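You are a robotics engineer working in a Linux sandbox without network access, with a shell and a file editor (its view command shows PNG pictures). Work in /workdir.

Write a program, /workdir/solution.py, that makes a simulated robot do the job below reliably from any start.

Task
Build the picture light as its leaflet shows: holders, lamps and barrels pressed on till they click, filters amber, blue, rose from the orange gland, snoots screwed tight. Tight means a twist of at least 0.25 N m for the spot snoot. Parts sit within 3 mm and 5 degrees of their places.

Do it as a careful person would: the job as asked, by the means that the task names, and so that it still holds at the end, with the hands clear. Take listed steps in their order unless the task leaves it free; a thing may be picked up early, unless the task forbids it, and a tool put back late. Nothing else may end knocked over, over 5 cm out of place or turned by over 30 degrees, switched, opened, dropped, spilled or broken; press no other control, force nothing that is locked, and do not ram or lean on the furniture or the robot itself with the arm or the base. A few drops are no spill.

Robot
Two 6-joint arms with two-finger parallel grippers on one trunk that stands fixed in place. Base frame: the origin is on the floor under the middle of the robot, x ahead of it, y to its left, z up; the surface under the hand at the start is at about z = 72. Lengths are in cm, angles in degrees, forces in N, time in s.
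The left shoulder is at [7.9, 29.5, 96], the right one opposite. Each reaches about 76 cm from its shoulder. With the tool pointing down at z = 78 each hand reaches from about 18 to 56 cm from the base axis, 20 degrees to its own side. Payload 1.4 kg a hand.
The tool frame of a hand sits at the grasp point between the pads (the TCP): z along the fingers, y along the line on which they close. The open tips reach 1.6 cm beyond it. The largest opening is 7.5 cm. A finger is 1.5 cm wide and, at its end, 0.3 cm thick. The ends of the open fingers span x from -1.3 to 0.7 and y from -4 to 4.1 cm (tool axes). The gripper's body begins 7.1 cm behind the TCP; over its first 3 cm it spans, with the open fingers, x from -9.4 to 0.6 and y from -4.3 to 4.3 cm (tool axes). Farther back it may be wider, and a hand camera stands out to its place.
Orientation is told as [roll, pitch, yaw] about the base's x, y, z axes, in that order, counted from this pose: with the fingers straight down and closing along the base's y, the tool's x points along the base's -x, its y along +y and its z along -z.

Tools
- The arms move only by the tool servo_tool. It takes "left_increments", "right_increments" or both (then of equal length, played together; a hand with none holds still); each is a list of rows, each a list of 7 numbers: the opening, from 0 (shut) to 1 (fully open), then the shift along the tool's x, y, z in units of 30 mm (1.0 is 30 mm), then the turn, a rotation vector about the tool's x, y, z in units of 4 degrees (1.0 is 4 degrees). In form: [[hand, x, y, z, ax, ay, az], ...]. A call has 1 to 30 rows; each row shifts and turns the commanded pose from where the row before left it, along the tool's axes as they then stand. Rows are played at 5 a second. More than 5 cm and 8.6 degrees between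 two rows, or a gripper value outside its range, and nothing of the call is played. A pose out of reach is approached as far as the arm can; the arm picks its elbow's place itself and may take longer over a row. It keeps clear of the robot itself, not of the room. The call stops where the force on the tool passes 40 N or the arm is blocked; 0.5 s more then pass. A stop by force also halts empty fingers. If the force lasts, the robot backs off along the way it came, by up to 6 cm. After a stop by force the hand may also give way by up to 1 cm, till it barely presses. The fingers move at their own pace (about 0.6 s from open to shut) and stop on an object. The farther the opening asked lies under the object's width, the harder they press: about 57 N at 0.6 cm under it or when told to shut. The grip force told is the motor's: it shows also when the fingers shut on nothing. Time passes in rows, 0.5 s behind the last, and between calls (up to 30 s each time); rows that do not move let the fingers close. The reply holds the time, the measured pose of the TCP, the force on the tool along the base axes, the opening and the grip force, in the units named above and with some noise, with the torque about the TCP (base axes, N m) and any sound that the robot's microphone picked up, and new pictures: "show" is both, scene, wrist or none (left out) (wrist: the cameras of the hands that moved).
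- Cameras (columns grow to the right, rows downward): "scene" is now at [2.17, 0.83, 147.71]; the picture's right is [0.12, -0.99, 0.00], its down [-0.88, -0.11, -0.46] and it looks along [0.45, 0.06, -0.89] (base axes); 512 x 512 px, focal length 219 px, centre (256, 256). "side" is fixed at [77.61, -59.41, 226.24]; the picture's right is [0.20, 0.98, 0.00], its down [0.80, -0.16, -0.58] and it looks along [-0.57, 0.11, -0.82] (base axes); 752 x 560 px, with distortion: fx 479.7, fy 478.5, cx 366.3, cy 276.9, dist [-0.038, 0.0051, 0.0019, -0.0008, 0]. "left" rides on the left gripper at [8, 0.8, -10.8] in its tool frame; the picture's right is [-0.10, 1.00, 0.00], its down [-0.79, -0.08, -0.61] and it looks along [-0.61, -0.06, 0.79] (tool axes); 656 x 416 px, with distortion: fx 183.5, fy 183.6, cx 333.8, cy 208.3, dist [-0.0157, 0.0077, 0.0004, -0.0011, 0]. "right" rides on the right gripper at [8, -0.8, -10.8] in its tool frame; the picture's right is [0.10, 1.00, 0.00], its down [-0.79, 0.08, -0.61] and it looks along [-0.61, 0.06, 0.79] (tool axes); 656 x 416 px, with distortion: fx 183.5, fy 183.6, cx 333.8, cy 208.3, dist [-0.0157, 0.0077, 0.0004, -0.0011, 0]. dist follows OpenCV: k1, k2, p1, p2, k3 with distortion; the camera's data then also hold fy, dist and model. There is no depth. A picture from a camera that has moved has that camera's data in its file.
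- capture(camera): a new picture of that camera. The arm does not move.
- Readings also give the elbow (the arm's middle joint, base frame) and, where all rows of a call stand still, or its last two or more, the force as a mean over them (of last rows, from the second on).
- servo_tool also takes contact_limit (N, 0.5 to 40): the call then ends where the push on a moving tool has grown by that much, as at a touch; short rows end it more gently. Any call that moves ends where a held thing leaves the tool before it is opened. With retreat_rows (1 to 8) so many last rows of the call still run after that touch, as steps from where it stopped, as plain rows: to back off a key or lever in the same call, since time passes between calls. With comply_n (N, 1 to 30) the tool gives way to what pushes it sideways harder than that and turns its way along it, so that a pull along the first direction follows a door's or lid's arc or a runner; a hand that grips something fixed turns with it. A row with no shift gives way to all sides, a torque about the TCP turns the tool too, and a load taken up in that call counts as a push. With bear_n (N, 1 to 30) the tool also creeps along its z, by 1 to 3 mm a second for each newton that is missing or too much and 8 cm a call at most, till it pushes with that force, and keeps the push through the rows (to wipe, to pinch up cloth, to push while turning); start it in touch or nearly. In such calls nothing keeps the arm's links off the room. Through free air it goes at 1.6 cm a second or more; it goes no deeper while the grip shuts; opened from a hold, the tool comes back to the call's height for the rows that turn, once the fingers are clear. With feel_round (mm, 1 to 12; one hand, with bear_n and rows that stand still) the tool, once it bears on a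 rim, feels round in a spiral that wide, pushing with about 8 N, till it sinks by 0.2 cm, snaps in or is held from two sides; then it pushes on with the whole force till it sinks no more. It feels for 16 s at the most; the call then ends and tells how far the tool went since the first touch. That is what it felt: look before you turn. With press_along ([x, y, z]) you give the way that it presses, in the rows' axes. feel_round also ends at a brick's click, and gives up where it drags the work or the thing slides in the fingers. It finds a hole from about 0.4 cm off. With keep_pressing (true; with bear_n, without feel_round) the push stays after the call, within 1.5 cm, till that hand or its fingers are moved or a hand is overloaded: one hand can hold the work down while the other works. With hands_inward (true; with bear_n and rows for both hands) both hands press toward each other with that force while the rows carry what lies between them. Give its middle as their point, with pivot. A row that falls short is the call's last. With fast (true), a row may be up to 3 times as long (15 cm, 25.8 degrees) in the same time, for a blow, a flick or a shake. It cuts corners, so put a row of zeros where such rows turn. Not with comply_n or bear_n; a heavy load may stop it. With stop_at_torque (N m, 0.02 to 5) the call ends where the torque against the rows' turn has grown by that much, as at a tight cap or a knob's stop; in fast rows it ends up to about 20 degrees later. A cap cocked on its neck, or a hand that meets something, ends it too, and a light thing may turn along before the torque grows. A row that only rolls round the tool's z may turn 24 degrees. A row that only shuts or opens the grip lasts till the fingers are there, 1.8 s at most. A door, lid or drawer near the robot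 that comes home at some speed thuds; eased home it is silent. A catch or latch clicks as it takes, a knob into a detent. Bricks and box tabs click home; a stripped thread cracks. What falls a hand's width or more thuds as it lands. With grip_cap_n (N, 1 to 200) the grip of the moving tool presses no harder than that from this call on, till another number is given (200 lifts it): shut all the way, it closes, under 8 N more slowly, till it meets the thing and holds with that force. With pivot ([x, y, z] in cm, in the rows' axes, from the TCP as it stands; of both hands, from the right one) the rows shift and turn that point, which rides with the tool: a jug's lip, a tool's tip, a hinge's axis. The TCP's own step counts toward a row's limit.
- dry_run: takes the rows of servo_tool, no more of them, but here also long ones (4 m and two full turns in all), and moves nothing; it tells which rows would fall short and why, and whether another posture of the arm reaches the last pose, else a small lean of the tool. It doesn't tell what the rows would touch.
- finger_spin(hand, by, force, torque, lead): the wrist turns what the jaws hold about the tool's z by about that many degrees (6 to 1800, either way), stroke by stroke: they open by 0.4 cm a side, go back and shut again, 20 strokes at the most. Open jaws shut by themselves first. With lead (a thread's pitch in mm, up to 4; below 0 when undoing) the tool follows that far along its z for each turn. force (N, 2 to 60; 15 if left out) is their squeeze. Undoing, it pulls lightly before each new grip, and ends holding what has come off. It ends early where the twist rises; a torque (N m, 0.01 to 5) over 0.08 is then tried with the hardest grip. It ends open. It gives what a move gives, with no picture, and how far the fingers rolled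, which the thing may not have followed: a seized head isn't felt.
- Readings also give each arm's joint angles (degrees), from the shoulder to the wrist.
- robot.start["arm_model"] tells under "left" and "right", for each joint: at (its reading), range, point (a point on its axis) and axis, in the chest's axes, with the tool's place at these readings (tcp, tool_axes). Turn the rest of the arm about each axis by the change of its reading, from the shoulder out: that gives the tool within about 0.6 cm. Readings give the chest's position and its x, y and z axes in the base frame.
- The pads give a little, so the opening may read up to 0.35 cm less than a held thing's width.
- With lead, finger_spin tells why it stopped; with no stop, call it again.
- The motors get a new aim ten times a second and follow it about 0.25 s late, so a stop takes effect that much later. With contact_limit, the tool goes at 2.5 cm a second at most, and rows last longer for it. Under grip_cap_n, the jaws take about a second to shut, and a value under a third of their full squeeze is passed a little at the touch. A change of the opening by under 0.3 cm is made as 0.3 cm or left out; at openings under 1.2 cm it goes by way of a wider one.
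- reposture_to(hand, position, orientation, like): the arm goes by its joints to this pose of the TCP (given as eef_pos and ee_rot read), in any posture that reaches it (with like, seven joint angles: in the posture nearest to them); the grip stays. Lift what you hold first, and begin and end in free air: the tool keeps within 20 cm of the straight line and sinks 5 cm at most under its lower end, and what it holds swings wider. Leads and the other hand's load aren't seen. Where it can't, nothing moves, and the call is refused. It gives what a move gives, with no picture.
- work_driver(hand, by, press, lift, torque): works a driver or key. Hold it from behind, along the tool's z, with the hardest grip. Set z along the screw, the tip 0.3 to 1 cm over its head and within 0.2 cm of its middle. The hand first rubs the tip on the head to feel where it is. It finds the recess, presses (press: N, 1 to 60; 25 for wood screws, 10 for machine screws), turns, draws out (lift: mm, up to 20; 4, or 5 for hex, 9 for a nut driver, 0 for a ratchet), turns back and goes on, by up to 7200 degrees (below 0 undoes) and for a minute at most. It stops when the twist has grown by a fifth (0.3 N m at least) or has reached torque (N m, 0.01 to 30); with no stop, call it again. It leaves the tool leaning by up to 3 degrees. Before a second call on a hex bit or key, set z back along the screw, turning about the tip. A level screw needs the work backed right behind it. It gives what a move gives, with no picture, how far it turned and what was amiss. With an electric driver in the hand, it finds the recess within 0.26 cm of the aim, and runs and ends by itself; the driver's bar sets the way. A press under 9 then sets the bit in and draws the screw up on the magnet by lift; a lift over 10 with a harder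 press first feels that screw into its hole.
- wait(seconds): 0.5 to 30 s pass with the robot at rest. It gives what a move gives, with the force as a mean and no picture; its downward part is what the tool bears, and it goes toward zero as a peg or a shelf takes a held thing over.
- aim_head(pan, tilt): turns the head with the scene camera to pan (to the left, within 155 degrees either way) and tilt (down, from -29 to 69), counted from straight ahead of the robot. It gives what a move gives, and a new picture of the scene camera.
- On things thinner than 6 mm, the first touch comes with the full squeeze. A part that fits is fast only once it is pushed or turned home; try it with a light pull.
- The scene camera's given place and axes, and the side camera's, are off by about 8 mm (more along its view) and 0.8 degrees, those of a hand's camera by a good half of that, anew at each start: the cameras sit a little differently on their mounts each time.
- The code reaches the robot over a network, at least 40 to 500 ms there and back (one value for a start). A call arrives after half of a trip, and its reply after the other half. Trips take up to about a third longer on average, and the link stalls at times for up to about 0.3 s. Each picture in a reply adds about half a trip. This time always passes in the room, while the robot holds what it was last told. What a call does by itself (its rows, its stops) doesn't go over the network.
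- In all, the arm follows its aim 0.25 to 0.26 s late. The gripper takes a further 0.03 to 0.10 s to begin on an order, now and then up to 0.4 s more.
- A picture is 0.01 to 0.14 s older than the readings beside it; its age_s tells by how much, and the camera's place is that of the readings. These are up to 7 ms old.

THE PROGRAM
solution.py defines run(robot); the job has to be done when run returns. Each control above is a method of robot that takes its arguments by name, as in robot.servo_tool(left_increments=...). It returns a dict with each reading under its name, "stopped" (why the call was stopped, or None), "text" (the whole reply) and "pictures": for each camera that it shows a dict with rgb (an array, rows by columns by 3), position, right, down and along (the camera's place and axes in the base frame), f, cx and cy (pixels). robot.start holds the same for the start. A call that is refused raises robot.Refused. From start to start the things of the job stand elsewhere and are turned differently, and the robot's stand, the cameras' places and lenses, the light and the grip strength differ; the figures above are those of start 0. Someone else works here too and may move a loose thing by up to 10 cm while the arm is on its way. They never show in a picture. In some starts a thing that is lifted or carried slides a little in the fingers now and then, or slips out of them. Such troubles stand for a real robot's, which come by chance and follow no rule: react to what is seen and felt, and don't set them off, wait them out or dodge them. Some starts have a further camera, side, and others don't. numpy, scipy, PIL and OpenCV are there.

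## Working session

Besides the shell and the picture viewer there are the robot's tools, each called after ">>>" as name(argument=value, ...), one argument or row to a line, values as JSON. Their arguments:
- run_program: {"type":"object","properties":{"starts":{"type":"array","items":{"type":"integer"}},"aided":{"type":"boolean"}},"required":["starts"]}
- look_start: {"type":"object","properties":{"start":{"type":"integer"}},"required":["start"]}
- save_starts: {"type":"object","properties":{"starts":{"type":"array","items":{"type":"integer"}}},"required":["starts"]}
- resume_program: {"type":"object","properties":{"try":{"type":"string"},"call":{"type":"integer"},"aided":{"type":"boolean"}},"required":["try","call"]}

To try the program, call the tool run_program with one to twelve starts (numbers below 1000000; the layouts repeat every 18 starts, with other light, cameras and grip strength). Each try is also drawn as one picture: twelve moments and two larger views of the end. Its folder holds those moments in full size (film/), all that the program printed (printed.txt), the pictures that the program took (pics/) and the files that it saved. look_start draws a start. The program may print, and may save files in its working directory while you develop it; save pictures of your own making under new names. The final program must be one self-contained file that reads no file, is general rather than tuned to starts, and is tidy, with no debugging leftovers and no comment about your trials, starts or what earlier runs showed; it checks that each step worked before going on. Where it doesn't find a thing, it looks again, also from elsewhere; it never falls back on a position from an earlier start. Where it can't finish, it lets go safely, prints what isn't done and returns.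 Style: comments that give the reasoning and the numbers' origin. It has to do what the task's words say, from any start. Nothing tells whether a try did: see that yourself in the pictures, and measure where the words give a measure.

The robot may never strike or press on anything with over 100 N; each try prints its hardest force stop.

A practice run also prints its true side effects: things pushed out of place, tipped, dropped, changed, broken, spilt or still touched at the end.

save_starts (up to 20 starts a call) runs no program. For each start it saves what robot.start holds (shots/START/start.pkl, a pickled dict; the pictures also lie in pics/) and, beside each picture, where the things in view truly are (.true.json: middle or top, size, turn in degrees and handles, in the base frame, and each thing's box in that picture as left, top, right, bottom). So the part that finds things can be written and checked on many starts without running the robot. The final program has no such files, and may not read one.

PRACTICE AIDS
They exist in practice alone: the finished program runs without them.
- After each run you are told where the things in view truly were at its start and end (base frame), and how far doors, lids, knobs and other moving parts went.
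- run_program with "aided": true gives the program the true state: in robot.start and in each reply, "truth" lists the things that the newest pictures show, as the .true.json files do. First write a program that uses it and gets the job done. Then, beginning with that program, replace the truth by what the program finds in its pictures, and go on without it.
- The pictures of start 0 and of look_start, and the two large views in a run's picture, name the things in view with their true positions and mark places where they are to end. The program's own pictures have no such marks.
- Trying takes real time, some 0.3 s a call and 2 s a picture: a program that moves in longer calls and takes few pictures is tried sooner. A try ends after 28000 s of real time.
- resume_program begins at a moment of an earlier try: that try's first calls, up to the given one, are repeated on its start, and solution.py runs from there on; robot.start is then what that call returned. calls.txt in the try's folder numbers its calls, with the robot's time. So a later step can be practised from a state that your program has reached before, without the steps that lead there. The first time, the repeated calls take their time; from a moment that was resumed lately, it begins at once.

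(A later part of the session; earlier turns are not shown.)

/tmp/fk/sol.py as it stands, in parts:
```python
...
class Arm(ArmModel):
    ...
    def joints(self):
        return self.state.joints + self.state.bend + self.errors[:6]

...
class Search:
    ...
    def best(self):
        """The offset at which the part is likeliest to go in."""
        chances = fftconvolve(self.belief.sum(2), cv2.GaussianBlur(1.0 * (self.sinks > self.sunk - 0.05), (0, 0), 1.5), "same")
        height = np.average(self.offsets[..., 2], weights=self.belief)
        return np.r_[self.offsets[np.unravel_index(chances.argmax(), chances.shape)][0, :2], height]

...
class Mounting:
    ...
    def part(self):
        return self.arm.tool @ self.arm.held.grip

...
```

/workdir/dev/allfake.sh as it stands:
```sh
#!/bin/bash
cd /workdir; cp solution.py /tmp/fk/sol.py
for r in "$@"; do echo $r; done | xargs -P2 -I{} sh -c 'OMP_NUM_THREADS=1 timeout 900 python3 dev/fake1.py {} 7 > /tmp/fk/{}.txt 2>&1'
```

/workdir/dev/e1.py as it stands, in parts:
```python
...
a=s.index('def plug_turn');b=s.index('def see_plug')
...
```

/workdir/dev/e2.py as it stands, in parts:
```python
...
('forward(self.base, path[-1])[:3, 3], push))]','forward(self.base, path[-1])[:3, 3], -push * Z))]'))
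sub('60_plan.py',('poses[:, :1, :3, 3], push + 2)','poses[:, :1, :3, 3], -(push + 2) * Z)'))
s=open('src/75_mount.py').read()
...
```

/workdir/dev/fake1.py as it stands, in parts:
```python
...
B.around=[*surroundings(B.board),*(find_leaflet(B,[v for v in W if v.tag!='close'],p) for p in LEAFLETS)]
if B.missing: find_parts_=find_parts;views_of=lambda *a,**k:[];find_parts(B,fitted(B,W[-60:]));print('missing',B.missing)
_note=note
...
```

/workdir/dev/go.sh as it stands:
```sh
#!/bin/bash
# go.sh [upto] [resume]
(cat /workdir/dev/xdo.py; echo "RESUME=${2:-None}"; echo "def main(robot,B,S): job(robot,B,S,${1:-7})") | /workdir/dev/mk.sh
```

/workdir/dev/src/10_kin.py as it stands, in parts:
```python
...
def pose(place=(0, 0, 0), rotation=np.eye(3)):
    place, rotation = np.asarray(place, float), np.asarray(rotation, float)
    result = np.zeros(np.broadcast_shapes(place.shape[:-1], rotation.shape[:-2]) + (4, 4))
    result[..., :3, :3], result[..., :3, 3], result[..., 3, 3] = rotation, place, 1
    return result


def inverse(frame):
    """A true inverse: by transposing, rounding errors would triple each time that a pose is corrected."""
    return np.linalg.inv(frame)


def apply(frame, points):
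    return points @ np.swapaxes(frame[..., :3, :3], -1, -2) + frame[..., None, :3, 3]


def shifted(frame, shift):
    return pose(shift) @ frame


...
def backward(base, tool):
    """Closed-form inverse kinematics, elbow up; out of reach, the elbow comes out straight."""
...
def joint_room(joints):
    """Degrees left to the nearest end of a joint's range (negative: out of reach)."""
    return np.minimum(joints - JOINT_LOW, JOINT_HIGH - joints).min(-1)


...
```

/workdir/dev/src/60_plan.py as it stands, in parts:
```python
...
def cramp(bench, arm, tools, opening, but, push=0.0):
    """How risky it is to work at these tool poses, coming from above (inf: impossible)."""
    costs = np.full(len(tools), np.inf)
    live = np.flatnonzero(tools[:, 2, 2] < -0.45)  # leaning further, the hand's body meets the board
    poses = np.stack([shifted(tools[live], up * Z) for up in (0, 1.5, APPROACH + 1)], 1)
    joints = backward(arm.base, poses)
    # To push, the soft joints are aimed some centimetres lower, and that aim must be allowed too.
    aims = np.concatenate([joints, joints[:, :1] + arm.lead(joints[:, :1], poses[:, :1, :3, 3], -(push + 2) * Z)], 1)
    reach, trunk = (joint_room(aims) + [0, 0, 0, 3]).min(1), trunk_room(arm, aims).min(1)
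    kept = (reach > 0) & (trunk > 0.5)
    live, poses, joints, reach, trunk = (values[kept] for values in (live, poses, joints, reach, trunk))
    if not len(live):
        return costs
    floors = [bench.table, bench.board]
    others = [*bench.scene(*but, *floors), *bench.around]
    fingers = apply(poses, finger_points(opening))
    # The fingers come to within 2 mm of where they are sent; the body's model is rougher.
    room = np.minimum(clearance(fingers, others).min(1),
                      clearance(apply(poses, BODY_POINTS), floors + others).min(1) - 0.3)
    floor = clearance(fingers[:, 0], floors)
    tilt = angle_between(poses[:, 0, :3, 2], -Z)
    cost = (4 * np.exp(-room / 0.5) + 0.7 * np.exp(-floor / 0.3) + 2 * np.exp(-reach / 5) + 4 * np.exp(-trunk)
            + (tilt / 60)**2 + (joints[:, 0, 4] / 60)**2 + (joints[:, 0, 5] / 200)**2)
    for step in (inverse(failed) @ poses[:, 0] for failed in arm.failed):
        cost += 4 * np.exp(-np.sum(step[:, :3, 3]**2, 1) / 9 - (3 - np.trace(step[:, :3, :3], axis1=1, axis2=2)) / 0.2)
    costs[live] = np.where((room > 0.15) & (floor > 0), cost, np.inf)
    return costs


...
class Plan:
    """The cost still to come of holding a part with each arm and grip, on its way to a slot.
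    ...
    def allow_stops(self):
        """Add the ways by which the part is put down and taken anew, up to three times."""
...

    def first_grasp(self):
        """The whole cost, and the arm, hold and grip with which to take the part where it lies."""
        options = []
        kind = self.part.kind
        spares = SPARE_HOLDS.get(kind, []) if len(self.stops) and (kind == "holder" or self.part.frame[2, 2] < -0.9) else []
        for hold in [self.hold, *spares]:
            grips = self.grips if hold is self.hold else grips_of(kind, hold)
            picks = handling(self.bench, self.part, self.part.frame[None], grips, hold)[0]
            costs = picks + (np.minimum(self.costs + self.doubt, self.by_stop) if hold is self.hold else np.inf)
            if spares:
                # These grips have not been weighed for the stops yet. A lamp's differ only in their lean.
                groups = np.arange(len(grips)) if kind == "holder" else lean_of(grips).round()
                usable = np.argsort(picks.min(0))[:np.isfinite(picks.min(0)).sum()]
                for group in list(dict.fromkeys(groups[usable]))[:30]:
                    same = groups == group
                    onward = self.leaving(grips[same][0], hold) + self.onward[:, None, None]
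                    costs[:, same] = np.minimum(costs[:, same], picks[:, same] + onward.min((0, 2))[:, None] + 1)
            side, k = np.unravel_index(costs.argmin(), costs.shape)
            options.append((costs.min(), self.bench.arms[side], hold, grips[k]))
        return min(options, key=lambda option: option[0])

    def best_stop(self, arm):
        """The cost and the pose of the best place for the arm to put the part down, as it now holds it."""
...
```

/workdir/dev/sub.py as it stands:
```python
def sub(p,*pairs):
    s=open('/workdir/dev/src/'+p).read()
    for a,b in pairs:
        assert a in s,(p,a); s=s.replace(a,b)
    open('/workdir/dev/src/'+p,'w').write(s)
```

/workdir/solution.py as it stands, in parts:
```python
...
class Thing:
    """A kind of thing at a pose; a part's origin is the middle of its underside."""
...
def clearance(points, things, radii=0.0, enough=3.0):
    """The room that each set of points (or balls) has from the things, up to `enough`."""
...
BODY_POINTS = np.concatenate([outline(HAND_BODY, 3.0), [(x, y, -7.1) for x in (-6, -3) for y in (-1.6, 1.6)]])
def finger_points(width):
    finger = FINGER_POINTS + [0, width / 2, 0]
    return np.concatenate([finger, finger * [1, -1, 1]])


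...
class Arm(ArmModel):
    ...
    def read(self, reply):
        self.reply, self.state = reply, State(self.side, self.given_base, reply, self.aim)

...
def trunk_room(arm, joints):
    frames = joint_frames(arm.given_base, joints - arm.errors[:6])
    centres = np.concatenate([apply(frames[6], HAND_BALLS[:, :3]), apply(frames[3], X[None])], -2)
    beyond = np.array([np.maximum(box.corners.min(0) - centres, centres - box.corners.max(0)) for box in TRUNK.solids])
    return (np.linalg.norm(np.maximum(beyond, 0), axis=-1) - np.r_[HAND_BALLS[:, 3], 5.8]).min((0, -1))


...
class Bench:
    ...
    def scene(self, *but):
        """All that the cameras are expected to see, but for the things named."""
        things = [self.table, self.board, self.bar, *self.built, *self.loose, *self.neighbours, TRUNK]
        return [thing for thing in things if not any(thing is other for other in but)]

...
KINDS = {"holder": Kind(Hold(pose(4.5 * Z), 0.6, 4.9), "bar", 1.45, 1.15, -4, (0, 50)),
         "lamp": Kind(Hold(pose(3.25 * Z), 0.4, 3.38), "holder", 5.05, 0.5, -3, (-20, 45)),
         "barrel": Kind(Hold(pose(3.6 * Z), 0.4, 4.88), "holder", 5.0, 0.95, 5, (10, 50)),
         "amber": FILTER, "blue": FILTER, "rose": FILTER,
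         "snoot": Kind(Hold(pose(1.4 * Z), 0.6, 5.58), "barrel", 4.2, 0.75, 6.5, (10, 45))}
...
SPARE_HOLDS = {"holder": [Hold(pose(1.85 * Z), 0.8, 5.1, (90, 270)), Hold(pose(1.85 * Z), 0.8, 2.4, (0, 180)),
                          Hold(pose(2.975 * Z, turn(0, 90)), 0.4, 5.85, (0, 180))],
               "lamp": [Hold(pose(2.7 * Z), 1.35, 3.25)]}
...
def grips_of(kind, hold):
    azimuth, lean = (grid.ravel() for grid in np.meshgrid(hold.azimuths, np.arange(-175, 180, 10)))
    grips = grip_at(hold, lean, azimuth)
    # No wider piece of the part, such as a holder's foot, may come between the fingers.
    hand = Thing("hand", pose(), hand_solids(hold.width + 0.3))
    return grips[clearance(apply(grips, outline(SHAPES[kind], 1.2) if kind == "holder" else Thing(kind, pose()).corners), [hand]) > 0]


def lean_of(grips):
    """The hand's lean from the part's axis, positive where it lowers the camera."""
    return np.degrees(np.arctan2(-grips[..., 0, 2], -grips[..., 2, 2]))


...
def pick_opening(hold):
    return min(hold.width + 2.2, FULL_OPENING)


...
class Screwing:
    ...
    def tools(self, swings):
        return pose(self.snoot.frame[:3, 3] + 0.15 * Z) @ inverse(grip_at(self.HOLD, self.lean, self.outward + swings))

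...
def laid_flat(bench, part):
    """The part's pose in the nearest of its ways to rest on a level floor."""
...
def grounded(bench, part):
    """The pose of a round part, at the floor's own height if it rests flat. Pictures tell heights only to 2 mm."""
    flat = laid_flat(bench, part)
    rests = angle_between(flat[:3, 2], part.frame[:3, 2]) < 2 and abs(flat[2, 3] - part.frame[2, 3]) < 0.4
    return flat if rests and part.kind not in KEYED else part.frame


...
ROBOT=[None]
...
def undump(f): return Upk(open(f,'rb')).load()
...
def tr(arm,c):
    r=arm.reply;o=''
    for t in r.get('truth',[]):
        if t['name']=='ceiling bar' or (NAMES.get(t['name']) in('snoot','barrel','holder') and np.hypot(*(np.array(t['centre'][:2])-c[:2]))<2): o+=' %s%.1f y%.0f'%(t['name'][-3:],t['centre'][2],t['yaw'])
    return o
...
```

```bash
cd /workdir; cat > /tmp/rp2.py <<'E'
import pickle,sys,os,time,numpy as np
os.chdir('/tmp/fk')
exec(compile(open('/workdir/solution.py').read(),'solution.py','exec'))
np.set_printoptions(precision=2,suppress=True,linewidth=200)
ROBOT[0]=None
def load(run,ck):
    _,B,order=undump(f'/workdir/runs/{run}/{ck}.ck');BENCH[0]=B;return B
def why(B,p,hold,arm,n=12):
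    G=grips_of(p.kind,hold);tools=p.frame@inverse(G)
    ok=(tools[:,2,2]<-.3)&(np.abs(tools[:,2,1])<.5);G,tools=G[ok],tools[ok]
    poses=np.stack([shifted(tools,u*Z) for u in(0,1.5,7)],1);J=backward(arm.base,poses)
    reach=(joint_room(J)+[0,0,0]).min(1);tr=trunk_room(arm,J).min(1)
    floors=[B.table,B.board];others=[*B.scene(p,*floors),*B.around]
    F=apply(poses,finger_points(pick_opening(hold)));Bd=apply(poses,BODY_POINTS)
    rf=np.array([clearance(F,[o]).min(1) for o in others]);rb=np.array([clearance(Bd,[o]).min(1)-.3 for o in others+floors]);fl=clearance(F[:,0],floors)
    m=np.min([reach/5,tr-.5,rf.min(0)-.15,rb.min(0)-.15,fl,(-.45-tools[:,2,2])*5,(.4-np.abs(tools[:,2,1]))*5],0)
    for k in np.argsort(-m)[:n]: print('m%.2f lean %.0f tz %.2f slant %.2f reach %.1f trunk %.1f fing %.2f %s body %.2f %s floor %.2f'%(m[k],lean_of(G[k]),tools[k,2,2],tools[k,2,1],reach[k],tr[k],rf[:,k].min(),others[rf[:,k].argmin()].kind,rb[:,k].min(),(others+floors)[rb[:,k].argmin()].kind,fl[k]),J[k,0].round())
if __name__=='__main__':
    B=load('045_start96','n13');print([(p.kind,p.middle) for p in B.loose])
    for z in (72.93,73.2):
        p=Thing('snoot',pose([62.11,33.64,z]));print(z,grounded(B,p)[:3,3],(inverse(B.board.frame)@p.frame)[:3,3]);why(B,p,KINDS['snoot'].hold,B.arms[0],6)
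    B=load('045_start100','n5');p=[p for p in B.loose if p.kind=='lamp'][0];print(p.middle,(inverse(B.board.frame)@p.frame)[:3,:],laid_flat(B,p)[:3,3],p.frame[:3,3]);why(B,p,KINDS['lamp'].hold,B.arms[0]);why(B,p,SPARE_HOLDS['lamp'][0],B.arms[0],5)
E
OMP_NUM_THREADS=1 python3 /tmp/rp2.py; cat dev/src/10_kin.py | sed -n 60,148p
```

```text
[('snoot', array([46.45, 33.71, 74.92])), ('snoot', array([61.96, 33.68, 74.8 ]))]
72.93 [62.11 33.64 73.2 ] [-36.6   10.28  -0.27]
m-0.03 lean -25 tz -0.91 slant 0.00 reach -0.1 trunk 34.9 fing 0.74 snoot body 2.70 bar floor -0.03 [  -7.   76.   42.   57.   24. -104.]
m-0.20 lean 25 tz -0.91 slant 0.00 reach 7.7 trunk 30.9 fing 0.87 snoot body 2.70 bar floor -0.20 [  6.  68.  51.  40. -14. -33.]
m-0.20 lean 25 tz -0.91 slant 0.00 reach 15.1 trunk 29.7 fing 0.90 snoot body 2.34 snoot floor -0.20 [  5.  65.  58.  34.  -6. -13.]
m-0.20 lean 25 tz -0.91 slant 0.00 reach 12.4 trunk 30.1 fing 0.87 snoot body 2.34 snoot floor -0.20 [  5.  66.  55.  36. -10. -23.]
m-0.20 lean 25 tz -0.91 slant 0.00 reach 16.2 trunk 29.6 fing 0.83 snoot body 2.34 snoot floor -0.20 [ 3. 65. 58. 33.  3.  6.]
m-0.20 lean 25 tz -0.91 slant 0.00 reach 14.5 trunk 30.0 fing 0.82 snoot body 2.34 snoot floor -0.20 [ 3. 66. 57. 34.  7. 16.]
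73.2 [62.11 33.64 73.2 ] [-36.6   10.28   0.  ]
m0.07 lean 25 tz -0.91 slant 0.00 reach 7.2 trunk 30.9 fing 0.87 snoot body 2.70 bar floor 0.07 [  6.  68.  51.  41. -14. -33.]
m0.07 lean 25 tz -0.91 slant 0.00 reach 11.9 trunk 30.1 fing 0.87 snoot body 2.61 snoot floor 0.07 [  5.  66.  55.  37. -10. -23.]
m0.07 lean 25 tz -0.91 slant 0.00 reach 14.7 trunk 29.7 fing 0.90 snoot body 2.61 snoot floor 0.07 [  5.  65.  57.  34.  -6. -13.]
m0.07 lean 25 tz -0.91 slant 0.00 reach 16.0 trunk 29.5 fing 0.87 snoot body 2.61 snoot floor 0.07 [ 4. 65. 58. 33. -2. -4.]
m0.07 lean 25 tz -0.91 slant 0.00 reach 15.8 trunk 29.7 fing 0.83 snoot body 2.61 snoot floor 0.07 [ 3. 65. 58. 33.  3.  6.]
m0.07 lean 25 tz -0.91 slant 0.00 reach 14.1 trunk 30.0 fing 0.82 snoot body 2.61 snoot floor 0.07 [ 3. 65. 57. 35.  7. 16.]
[20.37 33.08 73.94] [[ -0.01   1.     0.02 -25.82]
 [  0.16   0.02  -0.99 -15.1 ]
 [ -0.99  -0.01  -0.16   1.02]] [22.   33.16 72.65] [22.1  33.16 74.22]
m-0.12 lean -125 tz -0.90 slant 0.01 reach 31.5 trunk 0.8 fing 1.30 snoot body 0.35 trunk floor -0.12 [  8.  37. 134.  35.   3.  -5.]
m-0.34 lean -125 tz -0.89 slant -0.16 reach 30.3 trunk 0.8 fing 0.88 snoot body 0.32 trunk floor -0.34 [ 13.  38. 133.  37.  -3. -15.]
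m-0.41 lean -115 tz -0.96 slant 0.01 reach 24.3 trunk 0.8 fing 1.46 trunk body -0.26 trunk floor 0.36 [  9.  28. 144.  25.   3.  -6.]
m-0.44 lean -125 tz -0.88 slant 0.18 reach 31.6 trunk 0.7 fing 1.24 trunk body 0.43 trunk floor -0.44 [  3.  38. 134.  35.   9.   5.]
m-0.46 lean -135 tz -0.81 slant 0.01 reach 24.2 trunk 0.8 fing 1.19 snoot body -0.20 board floor -0.46 [  8.  47. 125.  45.   4.  -4.]
m-0.59 lean -125 tz -0.85 slant -0.33 reach 27.9 trunk 0.9 fing 0.04 snoot body -0.37 trunk floor -0.59 [ 17.  41. 131.  40.  -8. -24.]
m-0.59 lean -135 tz -0.80 slant -0.16 reach 23.2 trunk 0.8 fing 0.73 snoot body -0.18 board floor -0.59 [ 11.  47. 124.  47.  -1. -14.]
m-0.60 lean -135 tz -0.80 slant 0.18 reach 24.2 trunk 0.7 fing 1.15 trunk body -0.18 board floor -0.60 [  4.  47. 125.  45.   9.   6.]
m-0.64 lean -125 tz -0.85 slant 0.35 reach 30.5 trunk 0.3 fing 1.16 trunk body -0.40 trunk floor -0.64 [ -1.  40. 133.  37.  15.  16.]
m-0.74 lean -135 tz -0.77 slant -0.33 reach 21.2 trunk 0.9 fing 0.03 snoot body -0.59 board floor -0.58 [ 14.  49. 122.  49.  -6. -23.]
m-0.82 lean -135 tz -0.76 slant 0.35 reach 23.1 trunk 0.7 fing 1.07 trunk body -0.67 board floor -0.62 [  1.  49. 124.  47.  14.  16.]
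m-0.85 lean -115 tz -0.95 slant -0.16 reach 25.9 trunk 0.9 fing 1.05 snoot body -0.70 trunk floor -0.20 [ 15.  29. 142.  27.  -5. -16.]
m0.59 lean -115 tz -0.96 slant 0.01 reach 26.4 trunk 1.6 fing 1.81 snoot body 0.74 trunk floor 0.76 [  9.  27. 142.  29.   2.  -6.]
m0.45 lean -125 tz -0.90 slant 0.01 reach 28.4 trunk 1.8 fing 1.82 snoot body 1.31 trunk floor 0.45 [  8.  36. 132.  39.   3.  -5.]
m0.14 lean -135 tz -0.81 slant 0.01 reach 21.0 trunk 1.9 fing 1.83 snoot body 0.63 board floor 0.14 [  8.  46. 122.  49.   4.  -4.]
m0.14 lean -115 tz -0.95 slant -0.16 reach 28.0 trunk 1.7 fing 1.61 snoot body 0.29 trunk floor 0.25 [ 15.  28. 140.  31.  -5. -16.]
m0.10 lean -125 tz -0.89 slant -0.16 reach 27.2 trunk 1.8 fing 1.29 snoot body 1.28 trunk floor 0.10 [ 13.  37. 131.  40.  -3. -15.]
def unit(vectors):
    return vectors / np.maximum(np.linalg.norm(vectors, axis=-1, keepdims=True), 1e-9)


def lattice(reach, step):
    """Level points round the origin, on a square grid."""
    steps = np.arange(-round(reach / step), round(reach / step) + 1) * step
    return np.stack(np.meshgrid(steps, steps, [0], indexing="ij"), -1).reshape(-1, 3)


def wrapped(angle, period=360.0):
    return (angle + period / 2) % period - period / 2


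def heading(vector):
    return np.degrees(np.arctan2(vector[..., 1], vector[..., 0]))


def angle_between(first, second):
    return np.degrees(np.arccos(np.clip(np.sum(unit(first) * unit(second), -1), -1, 1)))


# The links, read from robot.start["arm_model"] with the upper arm upright and the
# fingers down. Joints are counted alike on both arms: swing, shoulder, elbow, wrist
# pitch, wrist tilt, roll; the three pitch joints as the robot reads them.
LINKS = np.array([[0, 0, 0], [2, 0, 0], [0, 0, 26.4], [24.5, 0, 6], [0, 0, -7.4], [0, 0, 0]])
JOINT_AXES = (2, 1, 1, 1, 0, 2)
JOINT_ZERO = np.array([0, 0, 90, 90, 0, 0])
TOOL_IN_WRIST = np.array([-4.4, 0, -16.63])
# The joints' ranges less 5 degrees for the errors of the readings. The elbow stays 22
# degrees short of straight, where the robot's own solver begins to cut poses short.
JOINT_LOW = np.array([-100, -30, 36, -83, -70, -112])
JOINT_HIGH = np.array([100, 110, 168, 83, 70, 112])


def joint_frames(base, joints):
    """The frames of the six joints and of the tool; joints may be a stack."""
    frame, frames = base, []
    for k, (link, axis) in enumerate(zip(LINKS, JOINT_AXES)):
        frame = frame @ pose(link, turn(axis, joints[..., k] - JOINT_ZERO[k]))
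        frames.append(frame)
    return frames + [frame @ pose(TOOL_IN_WRIST, FINGERS_DOWN)]


def forward(base, joints):
    return joint_frames(base, np.asarray(joints, float))[-1]


def backward(base, tool):
    """Closed-form inverse kinematics, elbow up; out of reach, the elbow comes out straight."""
    tool = inverse(base) @ tool
    wrist_axes = tool[..., :3, :3] @ FINGERS_DOWN
    wrist = tool[..., :3, 3] - wrist_axes @ TOOL_IN_WRIST
    swing = heading(wrist)
    local = turn(2, -swing) @ wrist_axes
    pitch = np.arctan2(local[..., 0, 2], local[..., 2, 2])
    tilt = -np.arcsin(np.clip(local[..., 1, 2], -1, 1))
    roll = np.arctan2(local[..., 1, 0], local[..., 1, 1])
    out = np.hypot(wrist[..., 0], wrist[..., 1]) - LINKS[1, 0] - LINKS[4, 2] * np.sin(pitch)
    up = wrist[..., 2] - LINKS[4, 2] * np.cos(pitch)
    upper, fore = LINKS[2, 2], np.linalg.norm(LINKS[3])
    bend = np.arccos(np.clip((out**2 + up**2 - upper**2 - fore**2) / (2 * upper * fore), -1, 1))
    shoulder = np.arctan2(out, up) - np.arctan2(fore * np.sin(bend), upper + fore * np.cos(bend))
    elbow = bend + np.arctan2(LINKS[3, 2], LINKS[3, 0])
    rest = np.degrees([shoulder, elbow, np.pi + pitch - shoulder - elbow, tilt, roll])
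    return np.stack([swing, *rest], -1)


def joint_room(joints):
    """Degrees left to the nearest end of a joint's range (negative: out of reach)."""
    return np.minimum(joints - JOINT_LOW, JOINT_HIGH - joints).min(-1)


def jacobian(base, joints, point):
    """Shift of a point on the hand (cm) and turn of the hand (degrees) per joint degree."""
    frames = joint_frames(base, joints)
    axes = np.stack([frame[..., :3, axis] for frame, axis in zip(frames, JOINT_AXES)], -1)
    levers = np.stack([point - frame[..., :3, 3] for frame in frames[:6]], -1)
    return np.concatenate([np.radians(np.cross(axes, levers, axis=-2)), axes], -2)


def with_elbow(base, joints, elbow):
    """Joints that keep the TCP's place with this elbow angle: the hand's lean makes up for it."""
    place, joints = forward(base, joints)[:3, 3], np.r_[joints[:2], elbow, joints[3:]]
    for _ in range(3):
        reached = forward(base, joints)[:3, 3]
        joints[[1, 3]] += np.linalg.lstsq(jacobian(base, joints, reached)[:3, [1, 3]], place - reached, rcond=None)[0]
    return joints
```

```bash
cd /workdir; python3 - <<'E'
exec(open('/workdir/dev/sub.py').read())
sub('60_plan.py',
("""    cost = (4 * np.exp(-room / 0.5) + 0.7 * np.exp(-floor / 0.3) + 2 * np.exp(-reach / 5) + 4 * np.exp(-trunk)
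            + (tilt / 60)**2 + (joints[:, 0, 4] / 60)**2 + (joints[:, 0, 5] / 200)**2)
""","""    cost = (4 * np.exp(-room / 0.5) + 0.7 * np.exp(-floor / 0.3) + 2 * np.exp(-reach / 5) + 4 * np.exp(-trunk)
            + (tilt / 60)**2 + (joints[:, 0, 4] / 60)**2 + (joints[:, 0, 5] / 200)**2)
    cost += 50 * np.maximum(-floor, 0)  # as a last resort, the floor may hold the fingertips up a little
"""),
("(room > 0.15) & (floor > 0), cost","(room > 0.15) & (floor > -0.25), cost"),
("""    def first_grasp(self):
        \"\"\"The whole cost, and the arm, hold and grip with which to take the part where it lies.\"\"\"
        options = []
        kind = self.part.kind
        spares = SPARE_HOLDS.get(kind, []) if len(self.stops) and (kind == "holder" or self.part.frame[2, 2] < -0.9) else []
""","""    def first_grasp(self, awkward=False):
        \"\"\"The whole cost, and the arm, hold and grip with which to take the part where it lies.\"\"\"
        kind, options = self.part.kind, []
        awkward |= kind == "holder" or self.part.frame[2, 2] < -0.9
        spares = SPARE_HOLDS.get(kind, []) if len(self.stops) and awkward else []
"""),
("""        return min(options, key=lambda option: option[0])

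    def best_stop""","""        best = min(options, key=lambda option: option[0])
        return best if awkward or best[0] < 25 else self.first_grasp(True)

    def best_stop"""))
E
dev/go.sh; cat > /tmp/rp3.py <<'E'
exec(open('/tmp/rp2.py').read().split("if __name__")[0])
B=load('045_start100','n5');p=[p for p in B.loose if p.kind=='lamp'][0]
t=time.time();pl=Plan(B,p,2);print(pl.first_grasp()[0]);pl.allow_stops();c,a,h,g=pl.first_grasp();print(c,a.side,h.width,lean_of(g),time.time()-t)
B=load('045_start96','n13');p=B.loose[1]
for f in (p.frame,grounded(B,p)):
    p.frame=f;pl=Plan(B,p,0);print(pl.first_grasp()[0]);pl.allow_stops();c,a,h,g=pl.first_grasp();print(c,a.side,h.width,lean_of(g))
E
OMP_NUM_THREADS=1 python3 /tmp/rp3.py; sed -i 's/^if B.missing: find_parts_/for p in B.loose: p.frame=grounded(B,p)\nif B.missing: find_parts_/' dev/fake1.py; sed -i 's/timeout 900/timeout 250/' dev/allfake.sh; bash dev/allfake.sh 045_start96 045_start100 045_start106 045_start104; for r in 045_start96 045_start104 045_start100 045_start106; do echo == $r; tail -2 /tmp/fk/$r.txt | cut -c1-200; grep TROUBLE /tmp/fk/$r.txt|head -3; done
```

```text
inf
18.12117902448365 left 3.25 -115.0 6.852426290512085
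12.294538198733994
12.294538198733994 left 5.58 35.0
2.0225244998452023
2.0225244998452023 left 5.58 35.0
== 045_start96
[1174s] ALL DONE
cpu 107
== 045_start104
[1026s] ALL DONE
cpu 88
== 045_start100
[1075s] ALL DONE
cpu 111
== 045_start106
[1004s] ALL DONE
cpu 84
```

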